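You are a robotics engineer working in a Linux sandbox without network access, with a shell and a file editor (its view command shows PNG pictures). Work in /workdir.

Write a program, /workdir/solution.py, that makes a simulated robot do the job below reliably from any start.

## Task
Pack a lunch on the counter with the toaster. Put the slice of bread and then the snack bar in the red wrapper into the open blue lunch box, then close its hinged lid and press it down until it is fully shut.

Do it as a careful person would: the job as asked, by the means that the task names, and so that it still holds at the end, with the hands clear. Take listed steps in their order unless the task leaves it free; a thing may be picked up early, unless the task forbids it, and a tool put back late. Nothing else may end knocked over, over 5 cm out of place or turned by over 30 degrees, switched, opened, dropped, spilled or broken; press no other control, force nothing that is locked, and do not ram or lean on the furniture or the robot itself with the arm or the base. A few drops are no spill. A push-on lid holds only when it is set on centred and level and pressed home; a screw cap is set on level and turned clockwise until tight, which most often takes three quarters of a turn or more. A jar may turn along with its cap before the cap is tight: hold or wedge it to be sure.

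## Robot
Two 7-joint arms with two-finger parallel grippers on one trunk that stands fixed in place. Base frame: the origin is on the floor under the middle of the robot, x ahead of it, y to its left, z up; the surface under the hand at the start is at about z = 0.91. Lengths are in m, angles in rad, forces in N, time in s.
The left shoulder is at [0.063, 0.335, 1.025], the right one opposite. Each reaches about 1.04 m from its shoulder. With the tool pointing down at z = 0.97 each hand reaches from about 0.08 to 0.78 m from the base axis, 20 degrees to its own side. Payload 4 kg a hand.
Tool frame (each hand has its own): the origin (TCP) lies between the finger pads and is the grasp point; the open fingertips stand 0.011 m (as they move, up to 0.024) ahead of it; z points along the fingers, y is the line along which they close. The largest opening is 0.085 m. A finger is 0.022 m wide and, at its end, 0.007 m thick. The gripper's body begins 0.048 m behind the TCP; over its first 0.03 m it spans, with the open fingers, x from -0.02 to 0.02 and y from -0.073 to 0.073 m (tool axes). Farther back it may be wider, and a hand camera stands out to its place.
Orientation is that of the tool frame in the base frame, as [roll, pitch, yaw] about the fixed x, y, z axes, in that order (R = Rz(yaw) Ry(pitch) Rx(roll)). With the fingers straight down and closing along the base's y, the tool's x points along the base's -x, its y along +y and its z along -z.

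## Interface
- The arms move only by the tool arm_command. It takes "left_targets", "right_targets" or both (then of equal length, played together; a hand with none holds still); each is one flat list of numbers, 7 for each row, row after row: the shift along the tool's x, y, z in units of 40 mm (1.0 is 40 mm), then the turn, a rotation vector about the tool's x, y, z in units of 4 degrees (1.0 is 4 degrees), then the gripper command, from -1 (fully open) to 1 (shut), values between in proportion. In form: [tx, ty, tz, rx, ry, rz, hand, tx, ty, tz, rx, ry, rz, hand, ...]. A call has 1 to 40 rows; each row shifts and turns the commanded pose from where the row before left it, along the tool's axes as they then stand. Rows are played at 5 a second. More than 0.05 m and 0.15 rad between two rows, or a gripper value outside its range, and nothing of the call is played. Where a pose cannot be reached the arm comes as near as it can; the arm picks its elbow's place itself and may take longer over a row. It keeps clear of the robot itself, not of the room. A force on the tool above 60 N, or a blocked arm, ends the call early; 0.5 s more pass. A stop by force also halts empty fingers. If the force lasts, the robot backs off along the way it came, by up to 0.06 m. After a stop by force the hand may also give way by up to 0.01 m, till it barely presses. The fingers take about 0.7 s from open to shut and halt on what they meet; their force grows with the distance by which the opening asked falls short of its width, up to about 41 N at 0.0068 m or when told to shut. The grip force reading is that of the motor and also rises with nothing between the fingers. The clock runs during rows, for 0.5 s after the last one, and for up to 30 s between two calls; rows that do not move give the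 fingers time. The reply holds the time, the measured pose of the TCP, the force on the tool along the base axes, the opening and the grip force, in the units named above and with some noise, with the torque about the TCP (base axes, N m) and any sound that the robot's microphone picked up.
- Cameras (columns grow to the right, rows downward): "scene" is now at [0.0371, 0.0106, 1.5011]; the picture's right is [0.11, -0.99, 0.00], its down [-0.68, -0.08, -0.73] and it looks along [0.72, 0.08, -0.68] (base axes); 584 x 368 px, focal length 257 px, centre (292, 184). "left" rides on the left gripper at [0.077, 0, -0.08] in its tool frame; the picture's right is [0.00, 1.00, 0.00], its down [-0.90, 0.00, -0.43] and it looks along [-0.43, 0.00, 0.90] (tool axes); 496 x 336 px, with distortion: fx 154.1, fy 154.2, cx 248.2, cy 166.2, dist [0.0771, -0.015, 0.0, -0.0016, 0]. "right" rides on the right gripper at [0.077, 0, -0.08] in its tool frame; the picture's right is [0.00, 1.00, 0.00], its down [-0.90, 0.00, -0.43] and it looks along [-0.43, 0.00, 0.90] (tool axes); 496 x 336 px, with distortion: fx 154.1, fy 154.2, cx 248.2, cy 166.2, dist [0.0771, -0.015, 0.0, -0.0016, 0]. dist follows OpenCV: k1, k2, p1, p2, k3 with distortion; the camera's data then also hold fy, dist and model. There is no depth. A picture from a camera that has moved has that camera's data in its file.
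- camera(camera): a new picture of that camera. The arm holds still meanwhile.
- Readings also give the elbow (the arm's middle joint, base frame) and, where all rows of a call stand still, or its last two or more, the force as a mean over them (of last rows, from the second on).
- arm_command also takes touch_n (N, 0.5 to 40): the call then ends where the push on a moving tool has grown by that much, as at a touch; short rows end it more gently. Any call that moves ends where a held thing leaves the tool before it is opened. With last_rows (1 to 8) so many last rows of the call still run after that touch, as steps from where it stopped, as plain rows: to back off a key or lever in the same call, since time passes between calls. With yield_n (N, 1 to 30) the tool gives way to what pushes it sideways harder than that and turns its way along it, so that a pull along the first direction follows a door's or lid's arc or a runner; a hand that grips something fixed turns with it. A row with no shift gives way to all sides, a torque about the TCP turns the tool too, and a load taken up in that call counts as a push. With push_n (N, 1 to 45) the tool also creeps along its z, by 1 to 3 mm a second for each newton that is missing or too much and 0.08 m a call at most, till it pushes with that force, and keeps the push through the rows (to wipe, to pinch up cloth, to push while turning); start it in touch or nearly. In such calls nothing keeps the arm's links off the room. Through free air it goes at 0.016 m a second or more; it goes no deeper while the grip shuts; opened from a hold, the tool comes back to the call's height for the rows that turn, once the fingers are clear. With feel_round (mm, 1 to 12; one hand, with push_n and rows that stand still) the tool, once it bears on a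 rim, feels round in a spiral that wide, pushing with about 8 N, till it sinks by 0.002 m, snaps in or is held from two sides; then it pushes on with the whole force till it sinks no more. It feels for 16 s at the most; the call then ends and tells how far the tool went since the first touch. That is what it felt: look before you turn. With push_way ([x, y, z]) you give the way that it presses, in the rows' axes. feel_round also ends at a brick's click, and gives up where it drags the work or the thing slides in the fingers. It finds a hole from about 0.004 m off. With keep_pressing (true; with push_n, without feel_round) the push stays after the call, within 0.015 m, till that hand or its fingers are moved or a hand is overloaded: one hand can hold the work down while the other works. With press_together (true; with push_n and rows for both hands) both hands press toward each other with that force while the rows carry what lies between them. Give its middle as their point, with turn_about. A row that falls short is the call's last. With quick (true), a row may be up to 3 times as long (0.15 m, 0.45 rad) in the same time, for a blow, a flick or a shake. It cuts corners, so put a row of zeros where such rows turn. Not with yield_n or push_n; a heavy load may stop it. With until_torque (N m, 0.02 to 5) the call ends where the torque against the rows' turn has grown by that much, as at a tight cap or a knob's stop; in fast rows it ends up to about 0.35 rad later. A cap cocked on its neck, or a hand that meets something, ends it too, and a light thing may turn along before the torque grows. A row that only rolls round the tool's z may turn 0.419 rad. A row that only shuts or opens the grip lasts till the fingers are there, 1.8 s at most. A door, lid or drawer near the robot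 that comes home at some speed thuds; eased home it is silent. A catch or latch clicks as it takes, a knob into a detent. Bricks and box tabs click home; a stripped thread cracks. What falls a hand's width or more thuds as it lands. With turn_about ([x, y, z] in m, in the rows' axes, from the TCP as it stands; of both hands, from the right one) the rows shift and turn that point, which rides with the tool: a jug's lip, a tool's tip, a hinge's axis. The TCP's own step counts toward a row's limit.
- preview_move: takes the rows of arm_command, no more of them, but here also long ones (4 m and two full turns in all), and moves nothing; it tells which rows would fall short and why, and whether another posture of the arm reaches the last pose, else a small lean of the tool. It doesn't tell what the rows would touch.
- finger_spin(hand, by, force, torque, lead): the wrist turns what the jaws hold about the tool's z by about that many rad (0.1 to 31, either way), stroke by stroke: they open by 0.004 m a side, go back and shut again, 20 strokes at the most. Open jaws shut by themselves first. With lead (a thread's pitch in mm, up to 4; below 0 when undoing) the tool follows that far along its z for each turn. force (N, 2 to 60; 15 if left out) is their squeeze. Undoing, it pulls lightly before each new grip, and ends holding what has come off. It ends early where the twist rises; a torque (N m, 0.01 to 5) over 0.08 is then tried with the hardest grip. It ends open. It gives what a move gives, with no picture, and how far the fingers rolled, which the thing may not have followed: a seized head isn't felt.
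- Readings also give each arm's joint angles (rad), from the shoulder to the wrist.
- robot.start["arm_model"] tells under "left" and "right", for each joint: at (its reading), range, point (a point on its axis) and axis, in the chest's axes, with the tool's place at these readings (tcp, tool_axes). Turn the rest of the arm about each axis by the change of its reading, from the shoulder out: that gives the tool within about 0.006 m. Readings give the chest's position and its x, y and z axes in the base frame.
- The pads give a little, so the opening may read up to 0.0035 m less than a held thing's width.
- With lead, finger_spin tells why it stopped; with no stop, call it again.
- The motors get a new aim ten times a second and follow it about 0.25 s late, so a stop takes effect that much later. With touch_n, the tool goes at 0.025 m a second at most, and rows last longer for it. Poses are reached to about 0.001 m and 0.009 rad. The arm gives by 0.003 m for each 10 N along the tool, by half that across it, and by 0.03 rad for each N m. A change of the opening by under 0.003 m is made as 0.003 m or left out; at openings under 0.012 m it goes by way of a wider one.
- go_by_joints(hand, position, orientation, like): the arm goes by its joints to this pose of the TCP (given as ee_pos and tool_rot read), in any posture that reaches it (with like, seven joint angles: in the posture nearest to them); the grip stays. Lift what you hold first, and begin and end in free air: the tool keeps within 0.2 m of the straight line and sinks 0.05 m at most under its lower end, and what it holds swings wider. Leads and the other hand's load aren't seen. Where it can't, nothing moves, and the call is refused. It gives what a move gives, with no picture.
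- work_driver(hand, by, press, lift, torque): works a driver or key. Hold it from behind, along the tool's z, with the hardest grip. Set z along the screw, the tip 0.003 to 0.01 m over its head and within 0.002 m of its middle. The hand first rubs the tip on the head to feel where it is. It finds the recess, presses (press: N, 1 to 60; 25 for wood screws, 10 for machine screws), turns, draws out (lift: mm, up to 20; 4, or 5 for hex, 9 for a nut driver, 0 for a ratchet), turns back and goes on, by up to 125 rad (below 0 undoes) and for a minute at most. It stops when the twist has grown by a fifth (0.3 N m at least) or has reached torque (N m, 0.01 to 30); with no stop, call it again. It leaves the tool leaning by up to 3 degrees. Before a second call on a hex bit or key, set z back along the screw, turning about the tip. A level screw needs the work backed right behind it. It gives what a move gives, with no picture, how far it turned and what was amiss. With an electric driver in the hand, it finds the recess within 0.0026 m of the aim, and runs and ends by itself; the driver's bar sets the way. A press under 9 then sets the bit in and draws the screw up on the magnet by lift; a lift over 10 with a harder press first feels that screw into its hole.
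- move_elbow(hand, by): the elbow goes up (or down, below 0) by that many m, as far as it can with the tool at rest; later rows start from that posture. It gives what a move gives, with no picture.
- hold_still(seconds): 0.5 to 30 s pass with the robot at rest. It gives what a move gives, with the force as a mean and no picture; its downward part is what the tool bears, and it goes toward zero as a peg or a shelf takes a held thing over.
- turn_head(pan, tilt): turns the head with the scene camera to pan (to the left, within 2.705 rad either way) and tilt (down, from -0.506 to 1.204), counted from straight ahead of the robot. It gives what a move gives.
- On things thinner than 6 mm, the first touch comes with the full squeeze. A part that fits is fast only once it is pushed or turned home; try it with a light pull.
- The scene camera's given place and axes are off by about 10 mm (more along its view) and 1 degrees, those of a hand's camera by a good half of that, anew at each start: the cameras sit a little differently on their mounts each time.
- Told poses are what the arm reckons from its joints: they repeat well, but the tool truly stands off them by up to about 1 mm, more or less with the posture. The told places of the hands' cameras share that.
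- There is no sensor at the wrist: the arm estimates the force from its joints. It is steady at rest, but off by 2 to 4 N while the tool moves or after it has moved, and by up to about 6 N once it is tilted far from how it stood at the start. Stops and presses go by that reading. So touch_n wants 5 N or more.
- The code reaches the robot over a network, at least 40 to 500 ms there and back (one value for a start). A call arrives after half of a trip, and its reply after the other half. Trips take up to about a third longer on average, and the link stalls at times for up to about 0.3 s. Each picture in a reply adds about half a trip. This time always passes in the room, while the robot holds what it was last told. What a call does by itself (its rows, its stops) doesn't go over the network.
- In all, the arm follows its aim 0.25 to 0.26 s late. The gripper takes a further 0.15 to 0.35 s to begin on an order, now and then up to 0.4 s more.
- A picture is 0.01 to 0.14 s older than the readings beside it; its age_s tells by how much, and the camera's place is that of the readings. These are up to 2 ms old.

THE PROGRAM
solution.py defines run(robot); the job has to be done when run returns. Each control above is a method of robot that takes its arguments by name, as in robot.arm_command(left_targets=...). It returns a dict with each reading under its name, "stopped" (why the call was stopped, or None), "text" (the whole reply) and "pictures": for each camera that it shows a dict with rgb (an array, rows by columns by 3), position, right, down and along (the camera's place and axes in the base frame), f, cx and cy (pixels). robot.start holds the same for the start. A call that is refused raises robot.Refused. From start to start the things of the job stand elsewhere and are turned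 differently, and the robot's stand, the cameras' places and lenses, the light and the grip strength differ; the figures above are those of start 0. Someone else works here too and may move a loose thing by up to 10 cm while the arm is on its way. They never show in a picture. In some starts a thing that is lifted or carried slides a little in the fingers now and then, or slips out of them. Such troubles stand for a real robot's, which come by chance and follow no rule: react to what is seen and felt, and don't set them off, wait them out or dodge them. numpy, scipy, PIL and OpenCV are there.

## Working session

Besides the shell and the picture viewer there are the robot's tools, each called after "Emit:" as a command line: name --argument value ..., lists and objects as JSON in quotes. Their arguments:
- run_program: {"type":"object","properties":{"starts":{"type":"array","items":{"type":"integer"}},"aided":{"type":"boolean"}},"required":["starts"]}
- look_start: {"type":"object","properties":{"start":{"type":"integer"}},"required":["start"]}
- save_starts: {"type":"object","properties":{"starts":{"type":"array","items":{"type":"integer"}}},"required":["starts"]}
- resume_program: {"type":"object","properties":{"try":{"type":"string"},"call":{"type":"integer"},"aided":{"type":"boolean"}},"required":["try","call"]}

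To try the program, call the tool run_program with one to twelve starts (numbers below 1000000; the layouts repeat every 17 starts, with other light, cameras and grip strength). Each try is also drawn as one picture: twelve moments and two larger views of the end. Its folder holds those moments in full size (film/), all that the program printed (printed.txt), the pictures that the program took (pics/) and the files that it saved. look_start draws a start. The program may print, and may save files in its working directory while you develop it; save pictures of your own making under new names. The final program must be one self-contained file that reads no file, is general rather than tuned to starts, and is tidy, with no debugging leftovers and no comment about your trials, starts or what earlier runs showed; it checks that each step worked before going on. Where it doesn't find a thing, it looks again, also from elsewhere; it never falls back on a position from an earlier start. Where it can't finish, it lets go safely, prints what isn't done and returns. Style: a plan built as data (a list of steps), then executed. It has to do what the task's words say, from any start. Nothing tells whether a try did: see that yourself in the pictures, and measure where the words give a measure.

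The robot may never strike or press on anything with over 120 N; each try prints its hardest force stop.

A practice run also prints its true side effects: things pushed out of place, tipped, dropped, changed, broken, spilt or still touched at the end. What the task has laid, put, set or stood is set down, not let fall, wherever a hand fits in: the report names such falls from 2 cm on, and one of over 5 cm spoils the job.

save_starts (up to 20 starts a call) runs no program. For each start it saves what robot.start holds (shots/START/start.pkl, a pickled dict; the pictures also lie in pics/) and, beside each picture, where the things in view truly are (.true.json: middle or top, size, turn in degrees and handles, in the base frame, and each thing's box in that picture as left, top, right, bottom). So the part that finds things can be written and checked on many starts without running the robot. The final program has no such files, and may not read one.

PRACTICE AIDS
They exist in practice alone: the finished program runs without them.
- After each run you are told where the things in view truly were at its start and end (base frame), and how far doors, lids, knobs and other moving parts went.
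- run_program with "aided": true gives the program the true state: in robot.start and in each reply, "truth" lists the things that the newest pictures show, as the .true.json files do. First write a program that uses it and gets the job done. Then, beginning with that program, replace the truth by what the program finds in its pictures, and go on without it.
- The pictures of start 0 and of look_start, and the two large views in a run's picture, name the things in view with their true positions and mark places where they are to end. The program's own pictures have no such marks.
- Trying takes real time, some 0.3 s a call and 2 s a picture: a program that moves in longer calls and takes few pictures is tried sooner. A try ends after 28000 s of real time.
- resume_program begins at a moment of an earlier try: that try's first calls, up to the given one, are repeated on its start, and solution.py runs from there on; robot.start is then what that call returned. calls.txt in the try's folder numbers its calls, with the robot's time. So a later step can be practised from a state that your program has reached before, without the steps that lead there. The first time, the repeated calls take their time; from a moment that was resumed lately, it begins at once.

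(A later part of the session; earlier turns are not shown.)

Emit:
run_program --starts '[1,2,3,4,5,6]' --aided true

```text
start 1: the program ran to its end; ended at 355 s after 145 calls; force stops 0; side effects: none; picture: runs/020_start1/film.png
truly, at the start (base frame, m): slice of bread middle [0.401, 0.04, 0.917]; lunch box middle [0.668, -0.002, 0.931], turned 155.0 degrees; snack bar middle [0.431, -0.105, 0.921], turned -21.0 degrees; lunch box lid middle [0.62, -0.103, 1.02], turned to 105.0 degrees (shut 0.0, open 105.0); lime middle [0.478, -0.27, 0.933], turned -90.0 degrees; toaster cancel button middle [0.575, -0.22, 0.948], slid to -0.0 (shut 0.0, open 0.002); range oven dial middle [0.332, 0.25, 0.857], turned to 0.0 degrees (shut 0.0, open 260.0); toaster browning dial middle [0.571, -0.28, 0.948], turned to 100.0 degrees (shut 0.0, open 250.0); toaster lever middle [0.681, -0.25, 1.036], slid to -0.0 (shut 0.0, open 0.076); range front right knob middle [0.332, 0.354, 0.857], turned to 180.0 degrees (shut 180.0, open 0.0); toaster middle [0.712, -0.25, 1.005], turned -90.0 degrees
truly, at the end (base frame, m): lunch box middle [0.665, 0.0, 0.931], turned 155.0 degrees; lunch box lid middle [0.666, 0.002, 0.977], turned to -0.0 degrees (shut 0.0, open 105.0); range back left knob middle [0.332, 0.561, 0.857], turned to 180.0 degrees (shut 180.0, open 0.0); saucepan middle [0.5, 0.587, 0.969], turned -90.0 degrees; range back right knob middle [0.332, 0.457, 0.857], turned to 180.0 degrees (shut 180.0, open 0.0)
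truly, parts that move: lunch box lid turns from 0 (shut) to 105 (open) degrees: 105 at the start, -0 to 105 on the way, -0 at the end; toaster cancel button slides from 0 (shut) to 2 (open) mm: -0 at the start, -0 to -0 on the way, -0 at the end; range oven dial turns from 0 (shut) to 260 (open) degrees: 0 at the start, 0 to 0 on the way, 0 at the end; toaster browning dial turns from 0 (shut) to 250 (open) degrees: 100 at the start, 100 to 100 on the way, 100 at the end; toaster lever slides from 0 (shut) to 76 (open) mm: -0 at the start, -0 to -0 on the way, -0 at the end; range front right knob turns from 180 (shut) to 0 (open) degrees: 180 at the start, 180 to 180 on the way, 180 at the end; range back right knob turns from 180 (shut) to 0 (open) degrees: 180 at the start, 180 to 180 on the way, 180 at the end; range back left knob turns from 180 (shut) to 0 (open) degrees: 180 at the start, 180 to 180 on the way, 180 at the end
Done: the bread and the snack bar are in the lunch box, and its lid is shut.

start 2: the program ran to its end; ended at 413 s after 172 calls; force stops 0; side effects: none; picture: runs/020_start2/film.png
truly, at the start (base frame, m): slice of bread middle [0.419, 0.149, 0.917]; lunch box middle [0.672, 0.028, 0.931], turned 41.0 degrees; snack bar middle [0.376, -0.009, 0.921], turned -72.0 degrees; lunch box lid middle [0.598, 0.112, 1.02], turned to 105.0 degrees (shut 0.0, open 105.0); lime middle [0.45, -0.174, 0.933], turned -90.0 degrees; toaster browning dial middle [0.571, -0.23, 0.948], turned to 100.0 degrees (shut 0.0, open 250.0); range oven dial middle [0.332, 0.3, 0.857], turned to 0.0 degrees (shut 0.0, open 260.0); toaster lever middle [0.681, -0.2, 1.036], slid to -0.0 (shut 0.0, open 0.076); range front right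 knob middle [0.332, 0.404, 0.857], turned to 180.0 degrees (shut 180.0, open 0.0); toaster middle [0.712, -0.2, 1.005], turned -90.0 degrees
truly, at the end (base frame, m): lunch box middle [0.668, 0.03, 0.931], turned 41.0 degrees; lunch box lid middle [0.67, 0.028, 0.977], turned to -0.0 degrees (shut 0.0, open 105.0); range front left knob middle [0.332, 0.715, 0.857], turned to 180.0 degrees (shut 180.0, open 0.0); saucepan lid middle [0.5, 0.721, 1.035], turned -90.0 degrees; range back left knob middle [0.332, 0.611, 0.857], turned to 180.0 degrees (shut 180.0, open 0.0); saucepan middle [0.5, 0.637, 0.969], turned -90.0 degrees; range back right knob middle [0.332, 0.507, 0.857], turned to 180.0 degrees (shut 180.0, open 0.0)
truly, parts that move: lunch box lid turns from 0 (shut) to 105 (open) degrees: 105 at the start, -0 to 105 on the way, -0 at the end; toaster browning dial turns from 0 (shut) to 250 (open) degrees: 100 at the start, 100 to 100 on the way, 100 at the end; range oven dial turns from 0 (shut) to 260 (open) degrees: 0 at the start, 0 to 0 on the way, 0 at the end; toaster lever slides from 0 (shut) to 76 (open) mm: -0 at the start, -0 to -0 on the way, -0 at the end; range front right knob turns from 180 (shut) to 0 (open) degrees: 180 at the start, 180 to 180 on the way, 180 at the end; range back right knob turns from 180 (shut) to 0 (open) degrees: 180 at the start, 180 to 180 on the way, 180 at the end; range back left knob turns from 180 (shut) to 0 (open) degrees: 180 at the start, 180 to 180 on the way, 180 at the end; range front left knob turns from 180 (shut) to 0 (open) degrees: 180 at the start, 180 to 180 on the way, 180 at the end
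Setback at 'take the bread': there is no clear way to take the bread
Setback at 'set the snack bar in the box': the bar is not where it was expected
Setback at 'find the snack bar': a move was refused: it found no way there; nothing moved
Setback at 'press the lid shut': the arm did not arrive: None
Done: the bread and the snack bar are in the lunch box, and its lid is shut.

start 3: the program ran to its end; ended at 369 s after 131 calls; force stops 0; side effects: none; picture: runs/020_start3/film.png
truly, at the start (base frame, m): slice of bread middle [0.386, 0.1, 0.917]; lunch box middle [0.578, 0.032, 0.931], turned 74.0 degrees; snack bar middle [0.317, -0.034, 0.921], turned 72.0 degrees; lunch box lid middle [0.471, 0.063, 1.02], turned to 105.0 degrees (shut 0.0, open 105.0); lime middle [0.4, -0.23, 0.933], turned -90.0 degrees; toaster cancel button middle [0.525, -0.22, 0.948], slid to -0.0 (shut 0.0, open 0.002); toaster browning dial middle [0.521, -0.28, 0.948], turned to 100.0 degrees (shut 0.0, open 250.0); toaster lever middle [0.631, -0.25, 1.036], slid to -0.0 (shut 0.0, open 0.076); range oven dial middle [0.282, 0.25, 0.857], turned to 0.0 degrees (shut 0.0, open 260.0); toaster middle [0.662, -0.25, 1.005], turned -90.0 degrees; range front right knob middle [0.282, 0.354, 0.857], turned to 180.0 degrees (shut 180.0, open 0.0)
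truly, at the end (base frame, m): slice of bread middle [0.536, 0.017, 0.935]; lunch box middle [0.578, 0.032, 0.932], turned 74.0 degrees; snack bar middle [0.317, -0.034, 0.921], turned 72.0 degrees; lunch box lid middle [0.471, 0.063, 1.02], turned to 105.0 degrees (shut 0.0, open 105.0); saucepan lid middle [0.45, 0.671, 1.035], turned -90.0 degrees; saucepan middle [0.45, 0.587, 0.969], turned -90.0 degrees; sponge middle [0.36, 0.83, 0.926]; range front left knob middle [0.282, 0.665, 0.857], turned to 180.0 degrees (shut 180.0, open 0.0); range back right knob middle [0.282, 0.457, 0.857], turned to 180.0 degrees (shut 180.0, open 0.0); range back left knob middle [0.282, 0.561, 0.857], turned to 180.0 degrees (shut 180.0, open 0.0); range front right knob middle [0.282, 0.354, 0.857], turned to 180.0 degrees (shut 180.0, open 0.0); range oven dial middle [0.282, 0.25, 0.857], turned to 0.0 degrees (shut 0.0, open 260.0)
truly, parts that move: lunch box lid turns from 0 (shut) to 105 (open) degrees: 105 at the start, 105 to 105 on the way, 105 at the end; toaster cancel button slides from 0 (shut) to 2 (open) mm: -0 at the start, -0 to -0 on the way, -0 at the end; toaster browning dial turns from 0 (shut) to 250 (open) degrees: 100 at the start, 100 to 100 on the way, 100 at the end; toaster lever slides from 0 (shut) to 76 (open) mm: -0 at the start, -0 to -0 on the way, -0 at the end; range oven dial turns from 0 (shut) to 260 (open) degrees: 0 at the start, 0 to 0 on the way, 0 at the end; range front right knob turns from 180 (shut) to 0 (open) degrees: 180 at the start, 180 to 180 on the way, 180 at the end; range back right knob turns from 180 (shut) to 0 (open) degrees: 180 at the start, 180 to 180 on the way, 180 at the end; range back left knob turns from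 180 (shut) to 0 (open) degrees: 180 at the start, 180 to 180 on the way, 180 at the end
Setback at 'take the bread': the move 'close' ended early: stopped in row 29 (left hand): the held thing left the tool; the commanded pose is now the measured one
Setback at 'take the bread': the bread does not lie as it should
Setback at 'ease the bread flat': there is no clear way to ease the bread flat
Setback at 'ease the bread flat': there is no clear way to ease the bread flat
Setback at 'ease the bread flat': there is no clear way to ease the bread flat
Setback at 'ease the bread flat': there is no clear way to ease the bread flat
Not done: ease the bread flat; take the snack bar; set the snack bar in the box; fold the lid down; press the lid shut; take the hands away

start 4: the program ran to its end; ended at 296 s after 120 calls; force stops 0; side effects: none; picture: runs/020_start4/film.png
truly, at the start (base frame, m): slice of bread middle [0.433, 0.163, 0.917]; lunch box middle [0.662, 0.027, 0.931], turned -64.0 degrees; snack bar middle [0.372, -0.015, 0.921], turned 123.0 degrees; lunch box lid middle [0.762, 0.076, 1.02], turned to 105.0 degrees (shut 0.0, open 105.0); lime middle [0.45, -0.27, 0.933], turned -90.0 degrees; toaster cancel button middle [0.575, -0.17, 0.948], slid to -0.0 (shut 0.0, open 0.002); range oven dial middle [0.332, 0.3, 0.857], turned to 0.0 degrees (shut 0.0, open 260.0); toaster browning dial middle [0.571, -0.23, 0.948], turned to 100.0 degrees (shut 0.0, open 250.0); toaster lever middle [0.681, -0.2, 1.036], slid to -0.0 (shut 0.0, open 0.076); range front right knob middle [0.332, 0.404, 0.857], turned to 180.0 degrees (shut 180.0, open 0.0); toaster middle [0.712, -0.2, 1.005], turned -90.0 degrees
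truly, at the end (base frame, m): lunch box middle [0.652, 0.028, 0.931], turned -64.0 degrees; lunch box lid middle [0.65, 0.026, 0.977], turned to -0.0 degrees (shut 0.0, open 105.0); range front left knob middle [0.332, 0.715, 0.857], turned to 180.0 degrees (shut 180.0, open 0.0); saucepan lid middle [0.5, 0.721, 1.035], turned -90.0 degrees; range back left knob middle [0.332, 0.611, 0.857], turned to 180.0 degrees (shut 180.0, open 0.0); sponge middle [0.41, 0.88, 0.926]; saucepan middle [0.5, 0.637, 0.969], turned -90.0 degrees; range back right knob middle [0.332, 0.507, 0.857], turned to 180.0 degrees (shut 180.0, open 0.0)
truly, parts that move: lunch box lid turns from 0 (shut) to 105 (open) degrees: 105 at the start, -0 to 105 on the way, -0 at the end; toaster cancel button slides from 0 (shut) to 2 (open) mm: -0 at the start, -0 to -0 on the way, -0 at the end; range oven dial turns from 0 (shut) to 260 (open) degrees: 0 at the start, 0 to 0 on the way, 0 at the end; toaster browning dial turns from 0 (shut) to 250 (open) degrees: 100 at the start, 100 to 100 on the way, 100 at the end; toaster lever slides from 0 (shut) to 76 (open) mm: -0 at the start, -0 to -0 on the way, -0 at the end; range front right knob turns from 180 (shut) to 0 (open) degrees: 180 at the start, 180 to 180 on the way, 180 at the end; range back right knob turns from 180 (shut) to 0 (open) degrees: 180 at the start, 180 to 180 on the way, 180 at the end; range back left knob turns from 180 (shut) to 0 (open) degrees: 180 at the start, 180 to 180 on the way, 180 at the end
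Setback at 'set the snack bar in the box': no free way for the arm
Done: the bread and the snack bar are in the lunch box, and its lid is shut.

start 5: the program ran to its end; ended at 360 s after 157 calls; force stops 0; side effects: none; picture: runs/020_start5/film.png
truly, at the start (base frame, m): slice of bread middle [0.519, 0.112, 0.917]; lunch box middle [0.76, 0.056, 0.931], turned 88.0 degrees; snack bar middle [0.549, -0.02, 0.921], turned -11.0 degrees; lunch box lid middle [0.648, 0.059, 1.02], turned to 105.0 degrees (shut 0.0, open 105.0); lime middle [0.58, -0.22, 0.933], turned -90.0 degrees; range oven dial middle [0.382, 0.3, 0.857], turned to 0.0 degrees (shut 0.0, open 260.0); toaster browning dial middle [0.621, -0.23, 0.948], turned to 100.0 degrees (shut 0.0, open 250.0); toaster lever middle [0.731, -0.2, 1.036], slid to -0.0 (shut 0.0, open 0.076); range front right knob middle [0.382, 0.404, 0.857], turned to 180.0 degrees (shut 180.0, open 0.0)
truly, at the end (base frame, m): slice of bread middle [0.76, 0.016, 0.921]; lunch box middle [0.76, 0.056, 0.932], turned 88.0 degrees; snack bar middle [0.549, -0.02, 0.921], turned -11.0 degrees; lunch box lid middle [0.648, 0.059, 1.02], turned to 105.0 degrees (shut 0.0, open 105.0); range front left knob middle [0.382, 0.715, 0.857], turned to 180.0 degrees (shut 180.0, open 0.0); range back left knob middle [0.382, 0.611, 0.857], turned to 180.0 degrees (shut 180.0, open 0.0); saucepan lid middle [0.55, 0.721, 1.035], turned -90.0 degrees; sponge middle [0.46, 0.88, 0.926]; saucepan middle [0.55, 0.637, 0.969], turned -90.0 degrees; range back right knob middle [0.382, 0.507, 0.857], turned to 180.0 degrees (shut 180.0, open 0.0)
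truly, parts that move: lunch box lid turns from 0 (shut) to 105 (open) degrees: 105 at the start, 105 to 105 on the way, 105 at the end; range oven dial turns from 0 (shut) to 260 (open) degrees: 0 at the start, 0 to 0 on the way, 0 at the end; toaster browning dial turns from 0 (shut) to 250 (open) degrees: 100 at the start, 100 to 100 on the way, 100 at the end; toaster lever slides from 0 (shut) to 76 (open) mm: -0 at the start, -0 to -0 on the way, -0 at the end; range front right knob turns from 180 (shut) to 0 (open) degrees: 180 at the start, 180 to 180 on the way, 180 at the end; range back right knob turns from 180 (shut) to 0 (open) degrees: 180 at the start, 180 to 180 on the way, 180 at the end; range back left knob turns from 180 (shut) to 0 (open) degrees: 180 at the start, 180 to 180 on the way, 180 at the end; range front left knob turns from 180 (shut) to 0 (open) degrees: 180 at the start, 180 to 180 on the way, 180 at the end
Setback at 'take the bread': there is no clear way to take the bread
Setback at 'lay the bread in the box': the bread is not where it was expected
Setback at 'find the bread': the bread is not where it was expected
Setback at 'find the bread': the bread is not where it was expected
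Setback at 'find the bread': the bread is not where it was expected
Setback at 'find the bread': the bread is not where it was expected
Not done: find the bread; find the snack bar; slide the bread to the counter's edge; take the bread; lay the bread in the box; ease the bread flat; take the snack bar; set the snack bar in the box; fold the lid down; press the lid shut; take the hands away

start 6: the program ran to its end; ended at 392 s after 205 calls; force stops 0; side effects: toaster tipped; toaster was pushed out of place; picture: runs/020_start6/film.png
truly, at the start (base frame, m): slice of bread middle [0.435, 0.107, 0.917]; lunch box middle [0.65, 0.059, 0.931], turned 176.0 degrees; snack bar middle [0.384, -0.089, 0.921], turned -93.0 degrees; lunch box lid middle [0.643, -0.053, 1.02], turned to 105.0 degrees (shut 0.0, open 105.0); lime middle [0.45, -0.265, 0.933], turned -90.0 degrees; toaster cancel button middle [0.575, -0.17, 0.948], slid to -0.0 (shut 0.0, open 0.002); toaster browning dial middle [0.571, -0.23, 0.948], turned to 100.0 degrees (shut 0.0, open 250.0); toaster lever middle [0.681, -0.2, 1.036], slid to -0.0 (shut 0.0, open 0.076); range oven dial middle [0.332, 0.3, 0.857], turned to 0.0 degrees (shut 0.0, open 260.0); toaster middle [0.712, -0.2, 1.005], turned -90.0 degrees; range front right knob middle [0.332, 0.404, 0.857], turned to 180.0 degrees (shut 180.0, open 0.0)
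truly, at the end (base frame, m): lunch box middle [0.65, 0.057, 0.931], turned 176.0 degrees; lunch box lid middle [0.65, 0.06, 0.977], turned to -0.0 degrees (shut 0.0, open 105.0); range front left knob middle [0.332, 0.715, 0.857], turned to 180.0 degrees (shut 180.0, open 0.0); saucepan lid middle [0.5, 0.721, 1.035], turned -90.0 degrees; range back left knob middle [0.332, 0.611, 0.857], turned to 180.0 degrees (shut 180.0, open 0.0); saucepan middle [0.5, 0.637, 0.969], turned -90.0 degrees; range back right knob middle [0.332, 0.507, 0.857], turned to 180.0 degrees (shut 180.0, open 0.0)
truly, parts that move: lunch box lid turns from 0 (shut) to 105 (open) degrees: 105 at the start, -0 to 105 on the way, -0 at the end; toaster cancel button slides from 0 (shut) to 2 (open) mm: -0 at the start, -0 to -0 on the way, -0 at the end; toaster browning dial turns from 0 (shut) to 250 (open) degrees: 100 at the start, 100 to 100 on the way, 100 at the end; toaster lever slides from 0 (shut) to 76 (open) mm: -0 at the start, -0 to -0 on the way, -0 at the end; range oven dial turns from 0 (shut) to 260 (open) degrees: 0 at the start, 0 to 0 on the way, 0 at the end; range front right knob turns from 180 (shut) to 0 (open) degrees: 180 at the start, 180 to 180 on the way, 180 at the end; range back right knob turns from 180 (shut) to 0 (open) degrees: 180 at the start, 180 to 180 on the way, 180 at the end; range back left knob turns from 180 (shut) to 0 (open) degrees: 180 at the start, 180 to 180 on the way, 180 at the end
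Setback at 'take the snack bar': the bar was moved
Setback at 'set the snack bar in the box': the bar is not where it was expected
Setback at 'find the snack bar': the bar is not where it was expected
Setback at 'find the snack bar': the arm did not arrive: stopped (right hand): the arm was blocked (hand on something outside); the commanded pose is now the measured one
Setback at 'find the snack bar': the arm did not arrive: None
Done: the bread and the snack bar are in the lunch box, and its lid is shut.
```

```bash
cd /workdir; ls runs | tail -20; wc -l src/*.py; cat runs/020_start3/trace.txt | cut -c1-220 | head -150
```

```text
014_start0
015_start102
015_start105
016_start103
016_start104
016_start106
016_start107
016_start109
016_start110
016_start111
016_start113
017_start104
018_start0
019_start0
020_start1
020_start2
020_start3
020_start4
020_start5
020_start6
  145 src/a_head.py
  115 src/b_arm.py
  314 src/c_motion.py
   85 src/d_room.py
   90 src/e_shot.py
   68 src/f_calib.py
  238 src/g_find.py
  212 src/h_moves.py
  141 src/i_eyes.py
  293 src/j_job.py
 1701 total
#0 t0 look over the counter
    see box [23, 27] o0.95 v1.00 err(0,2,0d) 
    see bread [23, 27] o0.95 v1.00 err(1,0 yaw1) 
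    see bar [23, 27] o0.92 v1.00 err(3,-0,1d) 
   truth box[0.578,0.032,0.931]74.0/0 bread[0.386,0.1,0.917]/0.923 bar[0.317,-0.034,0.921]72.0/0 lid 105.0
#27 t57 slide the bread to the counter's edge
  plan slide the bread to the edge: r c0.8 az-179 p90 [0.387 0.1   1.013]  0s
    see box [40, 41] o0.94 v0.50 err(1,3,-2d) 
    see bar [40, 41] o0.94 v1.00 err(-1,0,-0d) 
    see bread [40] o0.96 v0.50 err(-1,-1 yaw1) 
    see bread [43] o0.92 v0.50 err(-1,-2 yaw-0) 
  #44 {'touch_n': 8} [0.3847 0.099  0.9438] [-0.4  0.5 -0.5]
    see box [46, 47] o0.99 v0.36 err(6,2,-0d) 
    see bar [46, 47] o0.93 v0.92 err(1,0,1d) 
    see bread [46] o0.94 v0.50 err(0,-0 yaw-2) 
   truth box[0.578,0.032,0.931]74.0/0 bread[0.317,0.096,0.917]/0.923 bar[0.317,-0.034,0.921]72.0/0 lid 105.0
#47 t117 slide the bread to the counter's edge
  plan slide the bread to the edge: r c0.2 az178 p90 [0.317 0.096 1.012]  0s
    see box [49, 50] o0.99 v0.38 err(6,3,0d) 
    see bar [49, 50] o0.93 v1.00 err(-1,1,-0d) 
    see bread [49] o0.96 v0.56 err(-1,-0 yaw-1) 
    see bread [52] o0.94 v0.50 err(-1,-0 yaw-2) 
  #53 {'touch_n': 8} [0.3164 0.0957 0.9422] [ 0.4 -0.9  1. ]
    see box [55, 56] o0.99 v0.28 err(6,3,1d) 
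    see bar [55, 56] o0.93 v1.00 err(-1,0,-0d) 
    see bread [55] o0.94 v0.56 err(-2,1 yaw-1) 
   truth box[0.578,0.032,0.931]74.0/0 bread[0.299,0.095,0.916]/0.923 bar[0.317,-0.034,0.921]72.0/0 lid 105.0
#56 t144 take the bread
  plan take the bread: l c5.7 az9 p45 [0.229 0.095 0.957] [-1.57  0.12  0.  ] 7s
    see box [69, 70] o0.96 v1.00 err(-1,0,1d) 
    see bar [69, 70] o0.94 v1.00 err(-0,0,-1d) 
    see bread [69] o0.93 v1.00 err(-4,1 yaw-2) 
  #71 t191 arm_command stop=stopped in row 29 (left hand): the held thing left the tool; the commanded pose is now the measured one []
  SETBACK the move 'close' ended early: stopped in row 29 (left hand): the held thing left the tool; the commanded pose is now the measured one
   truth box[0.578,0.032,0.931]74.0/0 bread[0.31,0.095,0.93]/0.967 bar[0.317,-0.034,0.921]72.0/0 lid 105.0
#72 t193 take the bread
  plan take the bread: r c3.5 az-2 p45 [0.226 0.099 0.957] [1.57 0.   0.  ] 7s
    see box [88, 89] o0.98 v1.00 err(3,-1,2d) 
    see bar [88, 89] o0.85 v0.50 err(2,-5,6d) 
    see bread [88] o0.92 v0.50 err(20,113 yaw-92) 
  SETBACK the bread does not lie as it should
   truth box[0.578,0.032,0.931]74.0/0 bread[0.298,0.094,0.916]/0.923 bar[0.317,-0.034,0.921]72.0/0 lid 105.0
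#89 t240 slide the bread to the counter's edge
  plan slide the bread to the edge: r c0.6 az-92 p90 [0.318 0.207 1.012]  0s
    see box [93, 94] o0.93 v0.18 err(3,-2,2d) 
    see bar [93, 94] o0.92 v1.00 err(-0,0,1d) 
    see bread [93] o0.94 v0.50 err(2,-0 yaw0) 
  plan slide the bread to the edge: r c0.5 az-180 p90 [0.3   0.094 1.012]  0s
    see box [97, 98] o0.99 v0.25 err(6,3,1d) 
    see bar [97, 98] o0.93 v1.00 err(-1,1,0d) 
    see bread [97] o0.89 v0.54 err(-1,-0 yaw-0) 
    see bread [100] o0.84 v0.50 err(-2,-1 yaw-1) 
  #101 {'touch_n': 8} [0.2971 0.0944 0.9425] [-0.6 -1.1  0.8]
    see box [103, 104] o0.99 v0.31 err(6,3,1d) 
    see bar [103, 104] o0.93 v1.00 err(-1,0,-1d) 
    see bread [103] o0.89 v0.56 err(-0,0 yaw0) 
   truth box[0.578,0.032,0.931]74.0/0 bread[0.298,0.094,0.916]/0.923 bar[0.317,-0.034,0.921]72.0/0 lid 105.0
#104 t294 take the bread
  plan take the bread: r c2.9 az-10 p45 [0.229 0.096 0.957] [1.57 0.12 0.  ] 6s
    see box [108, 109] o0.98 v1.00 err(4,-1,2d) 
    see bar [108, 109] o0.89 v0.50 err(1,-4,2d) 
    see bread [108] o0.92 v0.85 err(-3,-2 yaw2) 
   truth box[0.578,0.032,0.931]74.0/0 bread[0.324,0.092,0.952]/1.005 bar[0.317,-0.034,0.921]72.0/0 lid 105.0
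#112 t317 lay the bread in the box
    see bar [113, 114] o0.38 v1.00 err(413,346,-48d) 
    see box [113, 114] o0.97 v1.00 err(3,-1,1d) 
    see bar [116, 117] o0.91 v1.00 err(-0,-0,1d) 
    see box [116, 117] o0.94 v0.75 err(4,1,-1d) 
    see box [128] o0.90 v0.84 err(-1,1,0d) 
    see bread [128] o0.79 v0.75 err(-1,14 yaw92) 
   truth box[0.578,0.032,0.932]74.0/0 bread[0.536,0.017,0.935]/0.985 bar[0.317,-0.034,0.921]72.0/0 lid 105.0
#129 t356 ease the bread flat
  SETBACK there is no clear way to ease the bread flat
   truth box[0.578,0.032,0.932]74.0/0 bread[0.536,0.017,0.935]/0.985 bar[0.317,-0.034,0.921]72.0/0 lid 105.0
#129 t356 ease the bread flat
  SETBACK there is no clear way to ease the bread flat
   truth box[0.578,0.032,0.932]74.0/0 bread[0.536,0.017,0.935]/0.985 bar[0.317,-0.034,0.921]72.0/0 lid 105.0
#129 t356 ease the bread flat
  SETBACK there is no clear way to ease the bread flat
   truth box[0.578,0.032,0.932]74.0/0 bread[0.536,0.017,0.935]/0.985 bar[0.317,-0.034,0.921]72.0/0 lid 105.0
#129 t356 ease the bread flat
  SETBACK there is no clear way to ease the bread flat
   truth box[0.578,0.032,0.932]74.0/0 bread[0.536,0.017,0.935]/0.985 bar[0.317,-0.034,0.921]72.0/0 lid 105.0
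```

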